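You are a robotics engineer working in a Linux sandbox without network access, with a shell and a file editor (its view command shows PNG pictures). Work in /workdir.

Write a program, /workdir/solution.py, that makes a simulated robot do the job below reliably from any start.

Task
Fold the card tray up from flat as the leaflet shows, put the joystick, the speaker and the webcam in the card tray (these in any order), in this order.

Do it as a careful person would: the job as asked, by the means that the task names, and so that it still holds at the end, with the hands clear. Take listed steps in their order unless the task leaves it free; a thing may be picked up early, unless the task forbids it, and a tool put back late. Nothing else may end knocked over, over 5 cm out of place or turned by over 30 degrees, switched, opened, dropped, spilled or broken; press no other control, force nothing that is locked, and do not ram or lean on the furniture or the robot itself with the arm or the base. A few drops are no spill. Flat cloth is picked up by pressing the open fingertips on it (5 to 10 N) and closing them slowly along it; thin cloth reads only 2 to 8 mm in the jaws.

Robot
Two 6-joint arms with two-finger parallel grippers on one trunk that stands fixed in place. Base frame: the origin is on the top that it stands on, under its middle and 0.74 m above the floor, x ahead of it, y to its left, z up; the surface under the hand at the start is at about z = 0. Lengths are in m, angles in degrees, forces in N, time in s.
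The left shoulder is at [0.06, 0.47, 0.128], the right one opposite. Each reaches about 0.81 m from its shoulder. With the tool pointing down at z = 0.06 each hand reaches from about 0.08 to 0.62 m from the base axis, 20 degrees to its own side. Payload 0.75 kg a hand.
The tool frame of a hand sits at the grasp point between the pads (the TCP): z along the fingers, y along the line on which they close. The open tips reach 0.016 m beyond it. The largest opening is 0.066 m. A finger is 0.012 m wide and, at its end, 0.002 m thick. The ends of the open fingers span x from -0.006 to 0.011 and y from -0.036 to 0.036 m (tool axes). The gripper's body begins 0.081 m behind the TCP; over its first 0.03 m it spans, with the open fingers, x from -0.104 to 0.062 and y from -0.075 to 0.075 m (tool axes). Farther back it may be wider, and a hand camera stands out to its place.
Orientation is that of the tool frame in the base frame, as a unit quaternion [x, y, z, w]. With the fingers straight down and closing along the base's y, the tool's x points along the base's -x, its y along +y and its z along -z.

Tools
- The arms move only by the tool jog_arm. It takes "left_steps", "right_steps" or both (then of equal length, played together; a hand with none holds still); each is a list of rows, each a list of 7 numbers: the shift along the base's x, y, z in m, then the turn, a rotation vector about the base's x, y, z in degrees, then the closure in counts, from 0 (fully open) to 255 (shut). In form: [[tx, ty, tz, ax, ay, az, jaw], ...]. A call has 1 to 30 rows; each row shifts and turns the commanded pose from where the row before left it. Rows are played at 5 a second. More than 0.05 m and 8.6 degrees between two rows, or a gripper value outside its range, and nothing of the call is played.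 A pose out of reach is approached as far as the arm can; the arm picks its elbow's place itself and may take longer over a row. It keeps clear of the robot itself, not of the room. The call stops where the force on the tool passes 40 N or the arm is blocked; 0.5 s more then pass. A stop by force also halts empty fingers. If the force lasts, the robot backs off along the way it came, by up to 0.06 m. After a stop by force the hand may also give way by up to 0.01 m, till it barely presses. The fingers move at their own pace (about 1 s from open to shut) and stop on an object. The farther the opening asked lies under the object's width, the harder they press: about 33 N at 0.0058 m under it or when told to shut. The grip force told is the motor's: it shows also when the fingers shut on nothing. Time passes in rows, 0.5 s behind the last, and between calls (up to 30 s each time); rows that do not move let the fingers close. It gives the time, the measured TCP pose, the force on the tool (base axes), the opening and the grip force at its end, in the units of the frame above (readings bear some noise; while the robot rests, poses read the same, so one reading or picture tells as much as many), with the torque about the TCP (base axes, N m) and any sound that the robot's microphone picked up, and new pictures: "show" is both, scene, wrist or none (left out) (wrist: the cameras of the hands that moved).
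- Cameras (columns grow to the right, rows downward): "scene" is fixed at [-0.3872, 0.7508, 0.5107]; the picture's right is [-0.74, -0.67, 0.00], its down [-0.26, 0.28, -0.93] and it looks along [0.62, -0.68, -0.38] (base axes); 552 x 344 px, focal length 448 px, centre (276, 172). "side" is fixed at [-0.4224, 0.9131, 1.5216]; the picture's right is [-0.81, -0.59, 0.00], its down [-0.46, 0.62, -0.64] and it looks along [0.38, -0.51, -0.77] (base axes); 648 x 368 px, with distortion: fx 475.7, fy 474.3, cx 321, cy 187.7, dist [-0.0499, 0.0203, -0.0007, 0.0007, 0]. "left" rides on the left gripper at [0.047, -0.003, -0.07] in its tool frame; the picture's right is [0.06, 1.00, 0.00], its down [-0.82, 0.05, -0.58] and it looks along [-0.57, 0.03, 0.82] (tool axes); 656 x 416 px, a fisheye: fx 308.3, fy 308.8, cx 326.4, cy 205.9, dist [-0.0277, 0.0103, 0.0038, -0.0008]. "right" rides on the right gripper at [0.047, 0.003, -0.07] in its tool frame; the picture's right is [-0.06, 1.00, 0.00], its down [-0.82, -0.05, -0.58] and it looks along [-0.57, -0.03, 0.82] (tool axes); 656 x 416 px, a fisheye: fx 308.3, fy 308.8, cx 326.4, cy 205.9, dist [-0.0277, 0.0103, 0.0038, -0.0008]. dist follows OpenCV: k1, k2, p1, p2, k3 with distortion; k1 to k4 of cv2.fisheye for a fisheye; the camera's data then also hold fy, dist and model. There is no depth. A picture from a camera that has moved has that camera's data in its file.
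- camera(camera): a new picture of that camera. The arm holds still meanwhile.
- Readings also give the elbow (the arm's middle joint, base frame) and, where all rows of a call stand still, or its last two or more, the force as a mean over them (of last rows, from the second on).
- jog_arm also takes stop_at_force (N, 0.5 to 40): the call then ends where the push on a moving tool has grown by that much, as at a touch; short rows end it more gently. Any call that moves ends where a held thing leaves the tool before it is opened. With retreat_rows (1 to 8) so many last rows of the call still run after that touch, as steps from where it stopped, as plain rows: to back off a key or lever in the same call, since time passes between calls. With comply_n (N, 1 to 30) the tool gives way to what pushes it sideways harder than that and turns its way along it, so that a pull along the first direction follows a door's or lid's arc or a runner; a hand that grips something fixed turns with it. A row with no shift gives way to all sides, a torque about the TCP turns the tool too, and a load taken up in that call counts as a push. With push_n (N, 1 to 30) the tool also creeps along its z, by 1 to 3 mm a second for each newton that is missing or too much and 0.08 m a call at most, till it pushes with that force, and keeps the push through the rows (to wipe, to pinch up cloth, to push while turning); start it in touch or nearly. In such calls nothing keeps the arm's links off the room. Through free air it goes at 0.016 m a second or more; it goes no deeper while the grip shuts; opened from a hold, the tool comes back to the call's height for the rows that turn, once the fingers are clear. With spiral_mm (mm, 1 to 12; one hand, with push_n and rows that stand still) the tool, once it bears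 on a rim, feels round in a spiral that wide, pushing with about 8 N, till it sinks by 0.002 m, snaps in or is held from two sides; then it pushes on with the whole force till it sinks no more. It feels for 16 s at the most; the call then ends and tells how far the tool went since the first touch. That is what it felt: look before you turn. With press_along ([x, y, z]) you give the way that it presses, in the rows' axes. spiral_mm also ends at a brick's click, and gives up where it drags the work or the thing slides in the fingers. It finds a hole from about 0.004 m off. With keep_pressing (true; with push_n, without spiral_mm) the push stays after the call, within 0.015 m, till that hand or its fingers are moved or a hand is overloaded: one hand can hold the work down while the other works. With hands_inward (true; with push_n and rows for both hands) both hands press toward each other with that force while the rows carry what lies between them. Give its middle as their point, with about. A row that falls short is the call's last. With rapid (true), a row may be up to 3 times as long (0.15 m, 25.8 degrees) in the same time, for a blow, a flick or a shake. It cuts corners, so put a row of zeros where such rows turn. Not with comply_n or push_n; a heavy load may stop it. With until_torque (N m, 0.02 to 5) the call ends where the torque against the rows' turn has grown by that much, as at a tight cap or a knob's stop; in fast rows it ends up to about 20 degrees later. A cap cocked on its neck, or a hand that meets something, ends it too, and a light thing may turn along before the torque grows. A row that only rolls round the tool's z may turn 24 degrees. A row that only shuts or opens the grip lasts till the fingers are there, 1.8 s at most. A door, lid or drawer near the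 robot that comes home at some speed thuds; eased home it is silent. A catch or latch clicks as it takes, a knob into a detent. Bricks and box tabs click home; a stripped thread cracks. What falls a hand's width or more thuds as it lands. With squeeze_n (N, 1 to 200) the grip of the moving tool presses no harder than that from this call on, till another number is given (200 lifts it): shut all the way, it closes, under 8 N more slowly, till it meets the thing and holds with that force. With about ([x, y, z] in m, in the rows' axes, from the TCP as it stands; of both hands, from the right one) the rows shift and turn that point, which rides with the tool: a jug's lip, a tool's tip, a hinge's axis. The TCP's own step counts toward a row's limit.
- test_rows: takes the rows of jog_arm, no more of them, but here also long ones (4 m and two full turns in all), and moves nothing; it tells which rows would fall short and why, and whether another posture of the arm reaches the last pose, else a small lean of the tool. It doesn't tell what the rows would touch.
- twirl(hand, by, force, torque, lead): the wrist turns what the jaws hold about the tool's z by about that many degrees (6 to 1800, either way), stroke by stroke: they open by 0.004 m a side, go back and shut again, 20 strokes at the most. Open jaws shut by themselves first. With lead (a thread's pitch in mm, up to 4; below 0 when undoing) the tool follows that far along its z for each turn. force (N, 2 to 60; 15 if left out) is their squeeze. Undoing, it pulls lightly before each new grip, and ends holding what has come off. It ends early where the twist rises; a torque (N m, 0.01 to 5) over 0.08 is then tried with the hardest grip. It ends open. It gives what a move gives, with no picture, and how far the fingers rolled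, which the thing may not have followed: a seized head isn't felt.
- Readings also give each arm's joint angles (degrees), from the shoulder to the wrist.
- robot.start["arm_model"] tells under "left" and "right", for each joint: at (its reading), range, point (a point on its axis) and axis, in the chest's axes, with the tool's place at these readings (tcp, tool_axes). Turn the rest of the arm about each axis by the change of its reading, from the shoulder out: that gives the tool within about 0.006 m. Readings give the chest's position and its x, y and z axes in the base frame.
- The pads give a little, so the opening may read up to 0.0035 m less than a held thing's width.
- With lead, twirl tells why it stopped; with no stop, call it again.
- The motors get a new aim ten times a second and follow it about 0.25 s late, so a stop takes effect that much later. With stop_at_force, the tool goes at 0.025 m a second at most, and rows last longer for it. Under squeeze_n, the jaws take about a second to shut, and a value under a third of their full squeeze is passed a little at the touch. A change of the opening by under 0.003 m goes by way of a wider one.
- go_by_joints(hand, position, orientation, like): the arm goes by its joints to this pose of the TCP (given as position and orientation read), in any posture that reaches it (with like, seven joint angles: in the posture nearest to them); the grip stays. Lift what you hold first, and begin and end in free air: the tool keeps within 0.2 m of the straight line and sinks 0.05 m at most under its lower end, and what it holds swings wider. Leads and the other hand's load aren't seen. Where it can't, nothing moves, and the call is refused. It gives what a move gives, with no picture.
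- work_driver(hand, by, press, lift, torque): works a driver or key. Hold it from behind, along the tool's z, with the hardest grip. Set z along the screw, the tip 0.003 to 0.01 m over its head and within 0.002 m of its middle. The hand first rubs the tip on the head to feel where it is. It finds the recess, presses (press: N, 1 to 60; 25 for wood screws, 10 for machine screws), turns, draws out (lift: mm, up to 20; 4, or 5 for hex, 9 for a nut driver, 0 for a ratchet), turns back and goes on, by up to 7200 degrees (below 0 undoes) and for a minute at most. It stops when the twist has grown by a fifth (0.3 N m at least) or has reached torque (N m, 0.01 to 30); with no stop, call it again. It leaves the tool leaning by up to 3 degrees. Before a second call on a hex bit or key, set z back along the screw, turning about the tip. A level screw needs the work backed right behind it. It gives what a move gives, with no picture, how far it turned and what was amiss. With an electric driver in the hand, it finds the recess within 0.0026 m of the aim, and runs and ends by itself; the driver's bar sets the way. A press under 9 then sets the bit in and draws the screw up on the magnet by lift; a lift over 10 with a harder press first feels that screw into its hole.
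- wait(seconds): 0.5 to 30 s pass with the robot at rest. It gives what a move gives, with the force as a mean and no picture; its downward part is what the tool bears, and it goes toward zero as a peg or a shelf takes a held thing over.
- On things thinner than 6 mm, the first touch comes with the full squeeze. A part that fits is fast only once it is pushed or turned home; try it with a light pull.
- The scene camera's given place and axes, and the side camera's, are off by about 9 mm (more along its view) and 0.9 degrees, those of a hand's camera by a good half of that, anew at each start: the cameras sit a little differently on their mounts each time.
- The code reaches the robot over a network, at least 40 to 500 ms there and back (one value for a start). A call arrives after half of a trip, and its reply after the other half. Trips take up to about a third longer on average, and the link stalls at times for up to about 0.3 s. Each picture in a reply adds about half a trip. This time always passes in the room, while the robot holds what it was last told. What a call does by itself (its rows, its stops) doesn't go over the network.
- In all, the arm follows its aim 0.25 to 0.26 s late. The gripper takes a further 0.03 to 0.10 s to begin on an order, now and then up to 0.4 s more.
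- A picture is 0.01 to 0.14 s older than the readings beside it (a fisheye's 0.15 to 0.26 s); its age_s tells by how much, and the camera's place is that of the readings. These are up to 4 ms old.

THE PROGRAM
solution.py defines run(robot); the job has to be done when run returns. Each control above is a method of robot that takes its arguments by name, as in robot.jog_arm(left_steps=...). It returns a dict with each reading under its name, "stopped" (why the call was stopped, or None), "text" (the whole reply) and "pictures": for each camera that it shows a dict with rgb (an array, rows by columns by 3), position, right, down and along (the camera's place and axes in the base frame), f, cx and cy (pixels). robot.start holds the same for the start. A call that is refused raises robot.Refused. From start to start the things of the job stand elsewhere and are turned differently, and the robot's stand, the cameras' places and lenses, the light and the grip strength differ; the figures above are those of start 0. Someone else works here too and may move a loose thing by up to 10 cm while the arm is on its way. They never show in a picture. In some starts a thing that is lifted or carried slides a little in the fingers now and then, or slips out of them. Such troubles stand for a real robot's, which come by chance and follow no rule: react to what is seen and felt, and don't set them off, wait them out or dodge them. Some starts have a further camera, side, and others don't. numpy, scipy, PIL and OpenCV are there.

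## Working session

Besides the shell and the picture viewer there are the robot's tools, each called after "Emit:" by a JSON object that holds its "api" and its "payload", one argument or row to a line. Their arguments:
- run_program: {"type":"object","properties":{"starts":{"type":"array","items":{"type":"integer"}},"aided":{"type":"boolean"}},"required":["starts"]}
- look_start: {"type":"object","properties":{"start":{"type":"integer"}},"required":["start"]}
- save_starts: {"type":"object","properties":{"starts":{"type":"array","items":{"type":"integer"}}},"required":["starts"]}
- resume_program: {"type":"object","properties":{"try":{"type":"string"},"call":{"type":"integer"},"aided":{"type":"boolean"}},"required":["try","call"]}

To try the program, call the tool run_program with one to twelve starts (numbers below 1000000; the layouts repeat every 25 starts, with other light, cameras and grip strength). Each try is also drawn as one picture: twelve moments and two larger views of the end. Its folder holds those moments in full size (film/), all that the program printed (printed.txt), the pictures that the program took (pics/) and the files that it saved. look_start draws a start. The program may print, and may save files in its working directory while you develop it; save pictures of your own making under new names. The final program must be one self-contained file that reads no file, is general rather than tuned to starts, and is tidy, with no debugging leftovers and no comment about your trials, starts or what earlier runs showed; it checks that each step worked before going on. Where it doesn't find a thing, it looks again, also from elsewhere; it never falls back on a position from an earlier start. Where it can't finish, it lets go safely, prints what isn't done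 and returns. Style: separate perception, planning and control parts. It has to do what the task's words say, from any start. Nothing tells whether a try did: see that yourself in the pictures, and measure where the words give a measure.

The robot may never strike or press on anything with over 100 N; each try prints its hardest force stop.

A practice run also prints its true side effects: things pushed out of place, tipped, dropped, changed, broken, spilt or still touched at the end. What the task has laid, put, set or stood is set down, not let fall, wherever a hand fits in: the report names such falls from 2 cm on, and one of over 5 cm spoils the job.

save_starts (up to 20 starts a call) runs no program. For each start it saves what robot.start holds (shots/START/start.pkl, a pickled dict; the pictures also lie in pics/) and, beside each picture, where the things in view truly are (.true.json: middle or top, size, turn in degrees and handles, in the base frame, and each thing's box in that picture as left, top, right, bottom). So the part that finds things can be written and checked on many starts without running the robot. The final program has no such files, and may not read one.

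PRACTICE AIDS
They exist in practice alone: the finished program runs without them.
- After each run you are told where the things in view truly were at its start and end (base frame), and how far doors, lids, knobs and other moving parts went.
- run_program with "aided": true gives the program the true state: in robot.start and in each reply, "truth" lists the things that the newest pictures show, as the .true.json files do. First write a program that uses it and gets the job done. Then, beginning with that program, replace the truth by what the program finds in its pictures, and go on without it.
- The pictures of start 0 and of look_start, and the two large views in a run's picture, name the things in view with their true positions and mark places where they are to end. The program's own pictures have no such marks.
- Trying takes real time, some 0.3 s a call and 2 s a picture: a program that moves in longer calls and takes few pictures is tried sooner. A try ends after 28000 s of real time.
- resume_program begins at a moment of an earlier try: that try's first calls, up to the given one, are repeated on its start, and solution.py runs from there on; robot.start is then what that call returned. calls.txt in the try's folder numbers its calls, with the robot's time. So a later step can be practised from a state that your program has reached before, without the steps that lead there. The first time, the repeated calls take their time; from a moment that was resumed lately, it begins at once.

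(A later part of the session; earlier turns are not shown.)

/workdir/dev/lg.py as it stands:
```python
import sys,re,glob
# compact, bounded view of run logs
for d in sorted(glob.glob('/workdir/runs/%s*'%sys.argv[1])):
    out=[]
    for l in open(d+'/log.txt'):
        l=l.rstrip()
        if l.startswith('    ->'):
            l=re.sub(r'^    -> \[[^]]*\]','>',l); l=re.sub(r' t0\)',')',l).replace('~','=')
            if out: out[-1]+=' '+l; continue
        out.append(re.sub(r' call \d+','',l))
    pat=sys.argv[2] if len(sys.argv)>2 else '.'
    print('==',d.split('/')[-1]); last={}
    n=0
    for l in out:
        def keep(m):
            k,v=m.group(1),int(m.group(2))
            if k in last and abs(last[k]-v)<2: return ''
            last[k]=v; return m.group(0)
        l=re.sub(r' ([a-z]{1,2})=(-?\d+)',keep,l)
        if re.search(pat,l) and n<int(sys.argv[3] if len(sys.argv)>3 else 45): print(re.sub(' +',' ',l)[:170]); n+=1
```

```bash
cd /workdir && ls && wc -l src/*.py dev/h.py dev/y*.py dev/r.py dev/lib.py dev/lg.py && cat b.sh && cat src/a_base.py src/b_card.py
```

```text
__pycache__
b.sh
dev
pics
runs
shots
solution.py
src
start0
tmp
   81 src/a_base.py
   61 src/b2_arm.py
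   75 src/b_card.py
   63 src/c_picture.py
  281 src/d_fit.py
  193 src/e_rig.py
  414 src/f_plan.py
  204 src/g_job.py
   50 dev/h.py
   25 dev/y1.py
   10 dev/y2.py
    5 dev/y3.py
   16 dev/r.py
   22 dev/lib.py
   20 dev/lg.py
 1520 total
#!/bin/bash
cd /workdir; cat src/a_base.py src/b_card.py src/b2_arm.py src/c_picture.py src/d_fit.py src/f_plan.py src/e_rig.py src/g_job.py dev/h.py "$@" > solution.py; python3 -m py_compile solution.py; date
import copy
import re
from collections import Counter
from contextlib import suppress
from dataclasses import dataclass, field, replace

import cv2
import numpy as np
from scipy.optimize import least_squares
from scipy.spatial.transform import Rotation

MM = 0.001
HANDS = ('left', 'right')
SIGN = {'left': 1, 'right': -1}
X, Y, Z = np.eye(3)


class Failure(Exception):
    """A step of the job could not be done."""


# ---------------------------------------------------------------------------
# Geometry
# ---------------------------------------------------------------------------

def unit(v):
    v = np.asarray(v, float)
    return v / np.linalg.norm(v)


def rotvec_matrix(v):
    return cv2.Rodrigues(np.asarray(v, float))[0]


def matrix_rotvec(R):
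    return Rotation.from_matrix(R).as_rotvec()


def turn(axis, degrees):
    return rotvec_matrix(np.asarray(axis, float) * np.radians(degrees))


def pose(R=None, p=(0, 0, 0)):
    T = np.eye(4)
    T[:3, :3] = np.eye(3) if R is None else R
    T[:3, 3] = p
    return T


def inverse(T):
    return pose(T[:3, :3].T, -T[:3, :3].T @ T[:3, 3])


def apply(T, points):
    return np.asarray(points, float) @ T[:3, :3].T + T[:3, 3]


def twist(x):
    """Pose from a shift and a rotation vector."""
    return pose(rotvec_matrix(x[3:]), x[:3])


def untwist(T):
    return np.r_[T[:3, 3], matrix_rotvec(T[:3, :3])]


def planar(x, y, yaw):
    return pose(rotvec_matrix(Z * yaw), (x, y, 0))


def hinge(point, axis, degrees):
    R = turn(axis, degrees)
    return pose(R, point - R @ point)


def tool_axes(along, closing):
    """Orientation of a tool whose fingers point along one way and close along another."""
    z = unit(along)
    y = unit(closing - z * np.dot(closing, z))
    return np.column_stack([np.cross(y, z), y, z])


# ---------------------------------------------------------------------------
# The card blank. Its frame: origin on the table under the middle of the floor,
# x from the front wall to the back wall, y from the right end to the left end.
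# ---------------------------------------------------------------------------

THICKNESS = 1.5 * MM
HALF_WIDTH = 66.0 * MM      # creases of the long walls
HALF_LENGTH = 95.8 * MM     # creases of the end walls
EAR_CREASE = 93.4 * MM
WALL_HEIGHT = 47.2 * MM
FLAP_EDGE = 193.4 * MM

CREASES = ('front', 'back', 'left front', 'left back', 'right front', 'right back',
           'left outer', 'left top', 'left inner', 'right outer', 'right top', 'right inner')
CREASE = {name: i for i, name in enumerate(CREASES)}


class Panel:
    """A stiff part of the blank: its outline when flat (mm) and the crease it turns about."""

    def __init__(self, name, outline, parent=None, point=(0, 0), axis=X):
        self.name, self.parent, self.axis = name, parent, np.asarray(axis, float)
        self.point = np.array([point[0] * MM, point[1] * MM, THICKNESS / 2])
        corners = np.array(outline, float) * MM
        if cv2.contourArea(np.float32(outline), True) < 0:
            corners = corners[::-1]
        rim, marks, normals = [], [], []
        for a, b in zip(corners, np.roll(corners, -1, axis=0)):
            length = np.linalg.norm(b - a)
            n = max(1, round(length / (5 * MM)))
            rim += [a + (b - a) * k / n for k in range(n)]
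            if length > 10 * MM:
                marks += [a + (b - a) * (k + 0.5) / n for k in range(n)]
                normals += [np.array([b[1] - a[1], a[0] - b[0]]) / length] * n
        self.corners, self.rim, self.marks = (np.c_[v, np.full(len(v), THICKNESS / 2)] for v in (corners, rim, marks))
        self.normals = np.c_[normals, np.zeros(len(normals))]


def blank_panels():
    def strip(sy, near, far, near_half, far_half):
        return [(-near_half, sy * near), (near_half, sy * near), (far_half, sy * far), (-far_half, sy * far)]

    panels = [Panel('floor', strip(1, -95.8, 95.8, 66, 66))]
    ear = [(68.7, 93.4), (111.7, 93.4), (109.3, 130), (96, 155), (72, 155), (68.7, 151.5)]
    for wall, sx in (('front', -1), ('back', 1)):
        outline = [(sx * 66, -93.4), (sx * 113.2, -93.4), (sx * 113.2, 93.4), (sx * 66, 93.4)]
        panels.append(Panel(wall, outline, 'floor', (sx * 66, 0), -sx * Y))
        for end, sy in SIGN.items():
            outline = [(sx * x, sy * y) for x, y in ear]
            panels.append(Panel(f'{end} {wall}', outline, wall, (0, sy * 93.4), sy * X))
    for end, sy in SIGN.items():
        parent = 'floor'
        for part, near, far, halves in (('outer', 95.8, 142.7, (66.7, 66.7)),
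                                        ('top', 142.7, 147.4, (64, 63.8)),
                                        ('inner', 147.4, 193.4, (63.8, 61))):
            name = f'{end} {part}'
            panels.append(Panel(name, strip(sy, near, far, *halves), parent, (0, sy * near), sy * X))
            parent = name
    return panels


PANELS = blank_panels()
CARRIED = {panel.name: [index] for index, panel in enumerate(PANELS)}
for _panel in PANELS[:0:-1]:
    CARRIED[_panel.parent] += CARRIED[_panel.name]


def panel_poses(angles):
    """Where each panel is, in the card's frame, with the creases bent by these angles."""
    poses = {'floor': np.eye(4)}
    for panel in PANELS[1:]:
        poses[panel.name] = poses[panel.parent] @ hinge(panel.point, panel.axis, angles[CREASE[panel.name]])
    return poses
```

```bash
cd /workdir && cat src/g_job.py
```

```text
# ---------------------------------------------------------------------------
# Control: folding the tray
# ---------------------------------------------------------------------------

def survey(rig):
    """Finds the flat card and calibrates the arms on it."""
    rig.move({hand: [Step(rest_pose(hand))] for hand in HANDS})
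    for hand in HANDS:
        rig.anchor(hand, rest_pose(hand))
    rig.move({hand: [Step(pose(hand_axes(hand), (0.16, SIGN[hand] * 0.19, 0.18)))] for hand in HANDS}, rest=3, show=True)
    views = [rig.view(hand) for hand in HANDS]
    card = search_card(views[0], Card(np.array([0.18, 0.03, 0.0])), 0.16, 45)
    for poses in zip(*(survey_poses(hand, card.place) for hand in HANDS)):
        rig.move({hand: [Step(T)] for hand, T in zip(HANDS, poses)}, rest=3, show=True)
        views += [rig.view(hand) for hand in HANDS]
    sightings = []
    for view in views:
        fit = fit_card([view], card, np.full(15, 1e-6), np.r_[[0.02] * 3, [0.08] * 3], (45, 30, 16, 8, 4, 3))
        if fit.matched > 50:
            sightings.append((view, fit.matches[0]))
    models, place, misfit = calibrate(rig.arms, sightings, card.place)
    for hand, arm in rig.arms.items():
        arm.offsets, arm.mount = models[hand]
        arm.aim = arm.tool
    return Card(place)


class Folder:
    """Looks at the card, makes the next move that the leaflet asks for, and looks again."""
    MOST_TRIES = 8
    EXTREMES = {'raise_wall': wall_extremes, 'fold_wall': wall_extremes, 'fold_ears': ear_extremes,
                'raise_flap': flap_extremes, 'stand_flap': flap_extremes}

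    def __init__(self, rig, card, room):
        self.rig, self.card, self.room = rig, card, room
        self.tries, self.troubles = Counter(), Counter()

    def fold(self):
        self.inspect()
        while move := next_move(self.card):
            name, part = move
            if self.tries[move] >= self.MOST_TRIES:
                raise Failure(f'could not {name.replace("_", " the ")} ({part})')
            try:
                self.make_room(name, part)
                getattr(self, name)(part, self.tries[move])
            except Failure as trouble:
                print(f'{name} {part}: {trouble}')
                self.troubles[move] += 1
                self.rig.recover()
            self.tries[move] += 1
            self.inspect()

    def go(self, hand, steps, **how):
        self.rig.move({hand: steps}, **how)

    def park(self, *hands, show=False):
        ways = {hand: [Step(), rise(self.rig.arms[hand].aim), Step(overview_pose(hand, self.card), OPEN * MM)]
                for hand in hands}
        self.rig.move(ways, squeeze=FULL_SQUEEZE, rest=2 * show, show=show)

    def inspect(self):
        self.park(*HANDS, show=True)
        self.card = read_card([self.rig.view(hand) for hand in HANDS], self.card)

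    def sight(self, hand, step=None):
        """Finds the card anew in the picture of a hand near its work, which cancels that arm's errors there."""
        if step:
            self.go(hand, [step], squeeze=FULL_SQUEEZE, rest=2, show=True)
        self.card = refit_card(self.rig.view(hand), self.card)
        return self.card

    def hold_floor(self, hand, **how):
        self.go(hand, press_down(hand, self.card, **how), squeeze=FULL_SQUEEZE)

    def make_room(self, name, part):
        for _ in range(3 if name in self.EXTREMES else 0):
            needed = ROOM_NEEDED + 6 * MM * self.troubles[name, part]
            place = self.room.better_place(self.card, self.EXTREMES[name](self.card, part), needed)
            if place is None:
                return
            self.slide(place)

    def slide(self, place):
        """Moves the card over the table: by its back wall once that stands, else under two fingertips."""
        hand = 'left' if self.card.place[1] + place[1] > 0.04 else 'right'
        goal = Card(place, self.card.angles)
        aside = {OTHER[hand]: [Step(overview_pose(OTHER[hand], goal), speed=0.08)]}
        if self.card.angle('back') > WALL_GRIPS:
            self.go(hand, [wall_grip(self.card, hand, 85, opening=44 * MM), wall_grip(self.card, hand, speed=0.1)])
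            self.go(hand, [Step(opening=0.0)], squeeze=14, rest=4)
            self.rig.move({hand: [wall_grip(goal, hand, speed=0.06)], **aside}, rest=1)
            self.rig.settle([hand], 1.5 * MM, 1)
            self.go(hand, [Step(opening=30 * MM, rows=3)], squeeze=FULL_SQUEEZE)
        else:
            self.hold_floor(hand, force=11)
            drag = np.r_[unit(place[:2] - self.card.place[:2] + 1e-6) * 7, -11]
            self.rig.move({hand: [Step(push=drag), Step(press_pose(hand, goal), push=drag, speed=0.05)], **aside}, rest=1)
        self.card = goal
        self.inspect()

    def pinch(self, hand, pinch, force, squeeze):
        self.go(hand, pinch.land(force))
        self.go(hand, [pinch.hold(pinch.roll, force, rows=3)], squeeze=squeeze, rest=3)

    def raise_wall(self, wall, attempt):
        """The upright hand lifts the edge a little; the tilted one, which has room to roll, takes it over."""
        rig = self.rig
        rig.move({hand: [pinch.over(SAFE_HEIGHT), pinch.over(55)]
                  for hand, pinch in wall_pinches(self.card, wall, attempt).items()},
                 squeeze=FULL_SQUEEZE, rest=2, show=True)
        pinches = {hand: wall_pinches(self.sight(hand), wall, attempt)[hand] for hand in wall_pinches(self.card, wall)}
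        (starter, first), (taker, second) = pinches.items()
        rig.move({hand: [pinch.over(9.5, speed=0.06)] for hand, pinch in pinches.items()}, rest=1)
        rig.settle(HANDS, 1.2 * MM, 2)
        self.pinch(starter, first, 18, 7)
        self.go(starter, first.lift(2.5, 18), rest=1)
        holds = first.holds(rig.arms[starter].width)
        if holds:
            self.pinch(taker, second, 18, 12)
            second = second.slid_to(rig.arms[taker].width)
            self.go(taker, [second.hold(second.roll, 18)], rest=2)
        self.go(starter, first.let_go(2.5, rig.arms[starter].width), squeeze=FULL_SQUEEZE)
        if holds:
            self.go(taker, second.lift(30, 14), squeeze=12, rest=8)
            self.go(taker, second.let_go(30, rig.arms[taker].width), squeeze=FULL_SQUEEZE)
            self.card = self.card.bent({wall: 15})

    def fold_wall(self, wall, attempt):
        overfold = 147 + min(attempt, 2) * 4
        push = WallPush(self.card, wall)
        push = WallPush(self.sight(push.hand, push.outside(70)), wall)
        self.hold_floor(OTHER[push.hand], **push.holder)
        self.go(push.hand, push.over(overfold), rest=1)
        aim = overfold
        for _ in range(2):
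            aim += np.clip(overfold - push.reached(self.rig.arms[push.hand]), -10, 10)
            self.go(push.hand, [push.at(aim)], rest=1)
        self.rig.wait(6)
        self.go(push.hand, push.back(overfold))
        self.card = self.card.bent({wall: 85})

    def fold_ears(self, end, attempt):
        walls = [wall for wall in WALL_SIGN if self.card.angle(f'{end} {wall}') < EAR_IN + 6]
        self.sight(end, EarPush(self.card, end, walls[0]).above())
        self.hold_floor(OTHER[end])
        for wall in walls:
            push = EarPush(self.card, end, wall)
            self.go(end, push.over())
            self.rig.wait(5)
            self.go(end, push.back())
            self.card = self.card.bent({f'{end} {wall}': 80})

    def bend_flap(self, end, outer, top, inner):
        self.card = self.card.bent({f'{end} outer': outer, f'{end} top': top, f'{end} inner': inner})

    def raise_flap(self, end, attempt):
        pinch = flap_pinch(self.sight(end, flap_pinch(self.card, end).over(55)), end, attempt)
        self.go(end, [pinch.over(9, speed=0.06)], rest=1)
        self.rig.settle([end], 1.2 * MM, 2)
        self.pinch(end, pinch, 18, 7)
        self.go(end, pinch.lift(28, 18), rest=8)
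        self.go(end, pinch.let_go(28, self.rig.arms[end].width), squeeze=FULL_SQUEEZE)
        self.bend_flap(end, 0, 0, 11)

    def stand_flap(self, end, attempt):
        flap = Flap(self.sight(end, Flap(self.card, end).above()), end)
        self.hold_floor(OTHER[end], tilt=24)
        self.go(end, flap.carry())
        self.rig.wait(2)
        self.go(end, flap.leave())
        self.bend_flap(end, 45, flap.top, flap.inner)

    def crease_flap(self, end, attempt):
        flap = Flap(self.sight(end, Flap(self.card, end).straddle(62)), end)
        self.go(end, [flap.straddle(62), flap.straddle(15, speed=0.06), flap.straddle(0, speed=0.04)], rest=1)
        self.rig.settle([end], 1 * MM, 2)
        self.go(end, [Step(opening=0.0)], squeeze=25, rest=6)
        self.go(end, flap.crease(), rest=1)
        self.rig.wait(3)
        self.go(end, flap.release(), squeeze=FULL_SQUEEZE)
        self.bend_flap(end, 36, 45, flap.inner)

    def tuck_flap(self, end, attempt):
        flap = Flap(self.sight(end, Flap(self.card, end).before_tuck(40)), end)
        self.hold_floor(OTHER[end], tilt=24)
        self.go(end, flap.stand())
        for _ in range(3):
            self.go(end, [flap.over_ears()] + flap.roll_down()[:2], rest=1)
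            if flap.section.tip(self.rig.arms[end], INNER)[1] < 44:
                break
        self.go(end, flap.roll_down()[2:])
        self.park(OTHER[end])
        self.go(end, flap.lower())
        self.go(end, [flap.clamp(rows=4)], squeeze=22, rest=4)
        self.go(end, [flap.clamp(12, push=-Z * 24, rows=4)], squeeze=14, rest=8)
        self.go(end, [Step(rows=2)] + flap.unclamp(), squeeze=FULL_SQUEEZE, rest=2)
        self.bend_flap(end, 89.5, 82, 97)
        self.go(end, [rise(self.rig.arms[end].aim)])
        self.sight(end, on_end_wall(self.card, end, 45))
        self.go(end, [on_end_wall(self.card, end, 5, speed=0.1), on_end_wall(self.card, end, speed=0.03),
                      Step(push=-Z * 28, rows=4)], rest=10)
```

```bash
cd /workdir && cat src/f_plan.py
```

```text
# ---------------------------------------------------------------------------
# Planning: the hands' ways. Plain numbers in this part are mm, degrees and N.
# ---------------------------------------------------------------------------

OTHER = {'left': 'right', 'right': 'left'}
WALL_SIGN = {'front': -1, 'back': 1}
INNER, MIDDLE, OUTER = -1, 0, 1     # the finger nearer to the tray's middle, the line between, the farther one
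SAFE_HEIGHT = 115
OPEN = 66
WALL_RAISED, WALL_GRIPS, WALL_STANDS, EAR_IN = 10, 60, 74, 66      # the least angles that serve the next move


@dataclass
class Step:
    """A stretch of a hand's way. What is left out stays as it was, save the push."""
    pose: np.ndarray = None
    opening: float = None
    push: np.ndarray = None
    speed: float = 0.18
    rows: int = 1


def hand_axes(hand, tilt=0.0, lean=0.0, yaw=0.0):
    """Fingers down and closing along x; tilted to point away from the arm, leant about y, turned about z."""
    s = SIGN[hand]
    return turn(Z, s * yaw) @ turn(X, -s * tilt) @ turn(Y, lean) @ tool_axes(-Z, s * X)


def direction(degrees):
    return np.array([np.cos(np.radians(degrees)), np.sin(np.radians(degrees))])


def rest_pose(hand):
    return pose(hand_axes(hand), (0.16, SIGN[hand] * 0.24, 0.2))


def survey_poses(hand, centre):
    """Poses from which a hand's camera sees the flat card in many ways."""
    near = [((-0.01, 0.11, 0.09), 0, 20, -25), ((0.01, 0.08, 0.12), 32, -14, -20)]
    far = [((0.08, 0.21, 0.12), 24, 0, 30), ((0.02, 0.22, 0.13), 0, -12, 20)]
    stations = [near[0], far[0], near[1], far[1]] if hand == 'left' else [far[0], near[0], far[1], near[1]]
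    return [pose(hand_axes(hand, *angles), (centre[0] + x, centre[1] + SIGN[hand] * y, z))
            for (x, y, z), *angles in stations]


def overview_pose(hand, card):
    """A pose over a hand's own end of the card, from which its camera sees all of the card."""
    return card.frame @ pose(hand_axes(hand), np.array([0, SIGN[hand] * 165, 165]) * MM)


def rise(tool):
    """Straight up, till the fingertips are above every part of the card."""
    return Step(moved(tool, np.r_[0, 0, max(0, SAFE_HEIGHT * MM - apply(tool, TIP)[2]), 0, 0, 0]), speed=0.12)


def press_pose(hand, card, x=0, y=40, tilt=25, height=0):
    """Both fingertips on the tray's floor, y toward the hand's own end."""
    point = np.array([x, SIGN[hand] * y, 1.5 + height]) * MM
    return card.frame @ tool_at(point, hand_axes(hand, tilt), TIP + X * TIP_HALF_WIDTH)


def press_down(hand, card, opening=50, force=23, **where):
    return [Step(press_pose(hand, card, height=SAFE_HEIGHT, **where), opening * MM),
            Step(press_pose(hand, card, height=10, **where), speed=0.12),
            Step(press_pose(hand, card, **where), speed=0.04), Step(push=-Z * force, rows=2)]


class Section:
    """An upright plane across a crease, along which a hand closes: u runs outward from the crease, z up."""

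    def __init__(self, card, origin, outward, axes, tilted=False):
        self.origin = apply(card.frame, np.r_[origin, 0] * MM)
        self.outward = card.frame[:3, :3] @ outward
        self.axes = card.frame[:3, :3] @ axes
        self.side = np.sign(self.axes[:, 1] @ self.outward)
        self.corner = X * TIP_HALF_WIDTH * tilted

    def step(self, finger, point, roll=0, opening=0, **how):
        """A fingertip to a point (u, z), with the hand rolled toward the tray's middle."""
        place = self.origin + (self.outward * point[0] + Z * point[1]) * MM
        R = turn(np.cross(self.outward, Z), roll) @ self.axes
        return Step(tool_at(place, R, fingertip(finger * self.side, opening * MM) + self.corner), opening * MM, **how)

    def tip(self, arm, finger):
        offset = apply(arm.tool, fingertip(finger * self.side, arm.width) + self.corner) - self.origin
        return np.array([offset @ self.outward, offset[2]]) / MM


def wall_section(card, wall, hand, y, tilt):
    sx = WALL_SIGN[wall]
    return Section(card, (sx * 66, SIGN[hand] * y), X * sx, hand_axes(hand, tilt), True)


def end_section(card, end, y=95.8):
    return Section(card, (0, SIGN[end] * y), Y * SIGN[end], tool_axes(-Z, Y))


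class Pinch:
    """Raises a flat panel: one fingertip stands just inside its crease, the other lifts its edge by friction."""
    BITE = 9    # how much narrower than the panel the fingers are told to close

    def __init__(self, section, length, inset, roll=0.0):
        self.section, self.length, self.inset, self.roll = section, length, inset, roll

    def span(self, roll):
        """The opening at which the outer finger still meets the edge."""
        angle = roll + np.degrees(np.arcsin(self.inset / self.length * np.sin(np.radians(roll))))
        return np.linalg.norm(direction(angle) * self.length + (self.inset, 0))

    def holds(self, width):
        return width / MM > self.span(self.roll) - self.BITE + 2.5

    def slid_to(self, width):
        """The same pinch, with the inner finger as near to the crease as the grip's width tells."""
        return Pinch(self.section, self.length, min(self.inset, width / MM + 1.5 - self.length), self.roll)

    def over(self, height, **how):
        return self.section.step(INNER, (-self.inset, height), self.roll, OPEN, **how)

    def land(self, force):
        return [self.over(1.5, speed=0.03), Step(push=-Z * force, rows=2)]

    def hold(self, roll, force, rows=1):
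        step = self.section.step(INNER, (-self.inset, 1.5), roll, self.span(roll), push=-Z * force, rows=rows)
        return replace(step, opening=step.opening - self.BITE * MM)

    def lift(self, roll, force):
        return [self.hold(r, force) for r in np.linspace(self.roll, roll, int(np.ceil((roll - self.roll) / 2.5)) + 1)[1:]]

    def let_go(self, roll, width):
        opening = min(OPEN, width / MM + 8)
        return [self.section.step(INNER, (-self.inset, z), r, opening, **how)
                for z, r, how in ((2.5, roll, {'rows': 2}), (5, roll, {'rows': 2}), (60, roll * 0.4, {'speed': 0.08}))]


def wall_pinches(card, wall, attempt=0):
    """The upright hand that starts a long wall, and the tilted one that takes it over, with their pinches."""
    first = 'left' if wall == 'back' else 'right'
    roll = (-1.5, -2.3, -0.8)[attempt % 3]
    return {first: Pinch(wall_section(card, wall, first, 82, 3), 47.2, 16.3, roll),
            OTHER[first]: Pinch(wall_section(card, wall, OTHER[first], 75, 32), 47.2, 14, 2)}


def flap_pinch(card, end, attempt=0):
    return Pinch(end_section(card, end, 142.7), 50.7, 12.8, (-1.5, -2.3, -0.8)[attempt % 3])


class WallPush:
    """One hand's outer finger gets under a raised long wall and folds it over; the other holds the floor."""
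    OPENING = 45

    def __init__(self, card, wall):
        self.hand = 'right' if wall == 'back' else 'left'
        self.section = wall_section(card, wall, self.hand, 40, 32)
        self.holder = dict(opening=36, x=-WALL_SIGN[wall] * 14, tilt=42)
        self.start = card.angle(wall)

    @staticmethod
    def contact(angle):
        face = direction(angle - 90) * 0.75 + (0, 0.75)
        if angle > 90:
            return face + direction(angle) * 34
        return np.maximum(face + direction(angle) * np.interp(angle, (50, 80), (44.2, 47.2)) - (0, 13), (-99, 3))

    def outside(self, height=3, **how):
        return self.section.step(OUTER, (self.contact(self.start)[0] + 8, height), 0, self.OPENING, **how)

    def at(self, angle):
        return self.section.step(OUTER, self.contact(angle), 0, self.OPENING, speed=0.05)

    def over(self, angle):
        return [self.outside(speed=0.08)] + [self.at(a) for a in np.linspace(self.start, angle, 17)]

    def back(self, angle):
        return [self.at(a) for a in np.arange(angle - 8, 75, -8)] + [self.section.step(OUTER, (14, 70), 0, self.OPENING)]

    def reached(self, arm):
        u, z = self.section.tip(arm, OUTER)
        return np.degrees(np.arctan2(z - 0.75, u))


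class EarPush:
    """A fingertip sweeps an ear far inward. It sinks as it does, so that its friction keeps the wall upright."""
    OVERFOLD = 147

    def __init__(self, card, end, wall):
        self.card, self.end, self.sx = card, end, WALL_SIGN[wall]
        self.start = card.angle(f'{end} {wall}') - 12
        self.lean = direction(card.angle(wall))[0]

    def at(self, angle, height, **how):
        radius, clearance = np.interp(angle, (-20, 0, 60), (34, 42, 44)), np.interp(angle, (90, 150), (1, 3))
        point = (66 + 25 * self.lean, 93.4) + direction(90 + angle) * radius + direction(angle) * clearance
        opening = np.interp(angle, (40, 85), (30, 4)) * MM
        R = (turn(Y, -self.sx * np.interp(angle, (85, 135), (0, 8)))
             @ hand_axes(self.end, np.interp(angle, (30, 110), (28, 42))))
        tip = fingertip(np.sign(R[0, 1] * self.sx), opening) - X * TIP_HALF_WIDTH
        place = np.r_[point * (self.sx, SIGN[self.end]), height] * MM
        return Step(self.card.frame @ tool_at(place, R, tip), opening, **how)

    def above(self):
        return self.at(self.start, 70)

    def over(self):
        angles = np.linspace(self.start, self.OVERFOLD, 19)
        heights = np.interp(angles, (0, 85, self.OVERFOLD), (28, 32, 13))
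        return [self.above(), self.at(self.start, 28, speed=0.08)] + [
            self.at(angle, height, speed=0.05) for angle, height in zip(angles[1:], heights[1:])]

    def back(self):
        return [self.at(a, 12, speed=0.06) for a in np.arange(self.OVERFOLD - 10, 65, -10)] + [self.at(62, 70)]


class Flap:
    """An end flap of outer wall, top and inner wall, and the ways of the hand on its side that fold it."""
    OUTER_WALL, TOP, INNER_WALL = 46.9, 4.7, 46.0
    RAMP = -28      # the roll at which the back of a finger slopes under an edge

    def __init__(self, card, end):
        self.section = end_section(card, end)
        self.outer, self.top, self.inner = (card.angle(f'{end} {part}') for part in ('outer', 'top', 'inner'))
        self.fold = self.top + self.inner

    @property
    def locked(self):
        return self.outer > 82 and self.outer + self.fold > 258

    @property
    def edge(self):
        return (direction(self.outer) * self.OUTER_WALL + direction(self.outer + self.top) * self.TOP
                + direction(self.outer + self.fold) * self.INNER_WALL)

    def above(self):
        return self.section.step(INNER, (87, 70), -20)

    def outside(self, height, **how):
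        return self.section.step(INNER, (self.edge[0] + 10, height), self.RAMP, **how)

    def carry(self):
        """The shut fingers push under the raised edge and carry it up till the outer wall stands."""
        reach, start = np.linalg.norm(self.edge), np.degrees(np.arctan2(self.edge[1], self.edge[0]))
        points = []
        for angle in np.arange(0, 81 - start, 5):
            u, z = direction(start + angle) * (reach - np.interp(angle, (0, 10, 30, 60), (7, 8, 4, 1)))
            points.append((u + 3, max(2, z - np.interp(angle, (0, 10, 50, 80), (10, 8, 14, 16)))))
        way = [self.section.step(INNER, point, self.RAMP, speed=0.04) for point in points + [(8, 80), (-10, 80)]]
        return [self.outside(40), self.outside(max(2, self.edge[1] - 10), speed=0.06)] + way

    def leave(self):
        return [self.section.step(INNER, point, self.RAMP, speed=0.08) for point in ((40, 85), (70, 105))]

    def around(self, outer, pointing, back=0, opening=0, **how):
        """The jaws around the inner wall and the top, with their tips at the top's crease."""
        point = direction(outer) * (self.OUTER_WALL - 2) + (0, 0.75) + direction(pointing) * back
        return self.section.step(MIDDLE, point, pointing - 90, opening, **how)

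    def straddle(self, back, **how):
        return self.around(self.outer, self.outer + self.fold, back, 40, **how)

    def crease(self):
        """The shut jaws bend the top's crease alone, which is stiffer than its neighbour till it has been bent."""
        return [self.around(self.outer - 5, 90, speed=0.03), self.around(35, 115, speed=0.03)]

    def release(self):
        return [self.around(42, 100, speed=0.05), Step(opening=40 * MM, rows=4), self.around(42, 95, 62, 40, speed=0.08)]

    def on_inner_wall(self, outer, fold):
        return direction(outer) * 47.7 + direction(outer + fold) * 37 + direction(outer + fold - 90) * 2

    def before_tuck(self, height=0, **how):
        point = self.on_inner_wall(self.outer, self.fold) + direction(self.outer + self.fold - 90) * 10
        return self.section.step(INNER, point + (0, height), -20, **how)

    def backed(self, point, roll, gap, force=0):
        """The inner finger on the inner wall, the outer one a gap outside the outer wall."""
        opening = (gap - point[0]) / np.cos(np.radians(roll))
        return self.section.step(INNER, point, roll, opening, push=-Z * force, speed=0.04)

    def pressing(self, slope, roll, gap, force):
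        """The inner finger near the edge of the inner wall, which slopes down from the top of the standing end."""
        point = (-self.TOP, 47.6) + direction(180 + slope) * 37 + direction(90 + slope) * 2
        return self.backed(point, roll, gap, force)

    def stand(self):
        """Stands the outer wall up by pushing on the inner wall."""
        way = [self.section.step(INNER, self.on_inner_wall(a, self.fold + 10), -20, speed=0.04)
               for a in np.linspace(self.outer, 75, 4)]
        return [self.before_tuck()] + way + [self.backed(self.on_inner_wall(82, self.fold + 15), -18, 22)]

    def over_ears(self):
        return self.pressing(-18, -14, 20, 0)

    def roll_down(self):
        return [self.pressing(0, -11, 18, 2), self.pressing(14, -9, 12, 4), self.pressing(30, -7, 5, 4),
                self.pressing(45, -5, 3, 4)]

    def lower(self):
        return [self.backed((-19, 17), 0, 2, 2)]

    def clamp(self, height=15, **how):
        return replace(self.section.step(INNER, (-5.5, height), 0, 6, **how), opening=0.0)

    def unclamp(self):
        return [self.section.step(INNER, (-24, 10), 0, 40, rows=4)]


def on_end_wall(card, end, height=0, **how):
    """Both fingertips on the top of an end wall, over its tabs."""
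    return Step(card.frame @ tool_at(np.array([0, SIGN[end] * 90, 49 + height]) * MM, hand_axes(end)), 50 * MM, **how)


def wall_grip(card, hand, height=28, **how):
    """The jaws around the standing back wall, by which the card is moved."""
    return Step(wall_section(card, 'back', hand, 25, 20).step(MIDDLE, (1, height)).pose, **how)


def next_move(card):
    """The next thing to do to the card, in the leaflet's order, and the part to do it to."""
    for wall in ('back', 'front'):
        if card.angle(wall) < WALL_STANDS - 10 * (card.angle(f'left {wall}') > EAR_IN):
            return 'fold_wall' if card.angle(wall) > WALL_RAISED else 'raise_wall', wall
    for end in ('left', 'right'):
        if min(card.angle(f'{end} {wall}') for wall in WALL_SIGN) < EAR_IN and not Flap(card, end).locked:
            return 'fold_ears', end
    for end in ('right', 'left'):
        flap = Flap(card, end)
        if flap.locked:
            continue
        if flap.fold > 38:
            return 'tuck_flap', end
        if flap.outer > 25:
            return 'crease_flap', end
        return 'stand_flap' if flap.edge[1] > 5 else 'raise_flap', end
    return None


# ---------------------------------------------------------------------------
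# Planning: where the card has to lie for each stage
# ---------------------------------------------------------------------------

HAND_BODY = np.array([(x, side * y, z) for side in (-1, 1) for x, y, z in (
    (22, 77, -78), (-22, 77, -78), (-108, 27, -92), (-108, 27, -135), (62, 35, -80))]) * MM
TRUNK_RADIUS_LOW, TRUNK_RADIUS_HIGH = 0.082, 0.045     # what fingertips and the rest of a hand keep from the trunk
WRIST_REACH = (0.13, 0.602)                            # least from the waist's axis, most from the shoulder
LEAFLET_SLOPE = np.tan(np.radians(56))
ROOM_NEEDED, ROOM_TO_SPARE = 5 * MM, 11 * MM


def holder_extremes(card, hand, **how):
    return [(hand, Step(press_down(hand, card, **how)[2].pose, 0.05))]


def wall_extremes(card, wall):
    push = WallPush(card, wall)
    steps = [(push.hand, push.outside()), (push.hand, push.at(150))] + holder_extremes(card, OTHER[push.hand], **push.holder)
    if card.angle(wall) < WALL_RAISED:
        steps += [(hand, pinch.over(0)) for hand, pinch in wall_pinches(card, wall).items()]
    return steps


def ear_extremes(card, end):
    pushes = [EarPush(card, end, wall) for wall in WALL_SIGN]
    return ([(end, push.at(angle, 12)) for push in pushes for angle in (push.start, 20, 60, push.OVERFOLD)]
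            + holder_extremes(card, OTHER[end]))


def flap_extremes(card, end):
    flap = Flap(card, end)
    return ([(end, step) for step in (flap_pinch(card, end).hold(28, 0), flap.outside(2), flap.around(35, 115), *flap.lower())]
            + holder_extremes(card, OTHER[end]))


class Room:
    """What is in the way of the card and the hands: the trunk, the leaflet, and whatever lies to the right."""

    def __init__(self, shoulders, leaflet, card):
        self.shoulders, self.leaflet = shoulders, leaflet
        self.right_bound = card_points(card)[:, 1].min()

    def margins(self, places, card, steps):
        """For each place of the card, the least room left to it and to hands at these steps."""
        local = inverse(card.frame)
        rotations = np.array([planar(*place)[:3] for place in places])

        def spread(points):
            return np.einsum('nij,kj->nki', rotations, np.c_[apply(local, points), np.ones(len(points))])

        def before_leaflet(points):
            return (points[..., 2] / LEAFLET_SLOPE - apply(inverse(self.leaflet), points)[..., 0]).min(axis=1)

        sheet = spread(card_points(card))
        margins = [before_leaflet(sheet), 4 * (sheet[..., 1].min(axis=1) - self.right_bound + 6 * MM)]
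        for hand, step in steps:
            tips = spread(apply(step.pose, [fingertip(side, step.opening + 4 * MM) for side in (-1, 1)]))
            body = spread(apply(step.pose, HAND_BODY))
            wrist = spread(apply(step.pose, [-Z * WRIST_TO_TCP]))[:, 0] - self.shoulders[hand]
            margins += [before_leaflet(tips), before_leaflet(body), tips[..., 1].min(axis=1) - self.right_bound,
                        np.linalg.norm(tips[..., :2], axis=-1).min(axis=1) - TRUNK_RADIUS_LOW,
                        np.linalg.norm(body[..., :2], axis=-1).min(axis=1) - TRUNK_RADIUS_HIGH,
                        np.linalg.norm(wrist[:, :2], axis=1) - WRIST_REACH[0],
                        WRIST_REACH[1] - np.linalg.norm(wrist, axis=1)]
        return np.min(margins, axis=0)

    def better_place(self, card, steps, needed=ROOM_NEEDED):
        """The nearest place with ample room for these steps, or None where the card may stay."""
        yaws = np.radians(np.arange(-14, 15, 2)) if card.angle('back') > WALL_GRIPS else card.place[2:]
        places = np.array([(x, y, yaw) for x in np.arange(0.11, 0.235, 0.005) for y in np.arange(0, 0.185, 0.01)
                           for yaw in yaws])
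        now, *margins = self.margins(np.vstack([card.place, places]), card, steps)
        way = np.linalg.norm((places - card.place) * (1, 1, 0.15), axis=1)
        best = np.argmax(np.minimum(margins, needed + ROOM_TO_SPARE) - 0.02 * way - 0.01 * np.abs(places[:, 2]))
        return places[best] if now < min(needed, margins[best] - 4 * MM) else None
```

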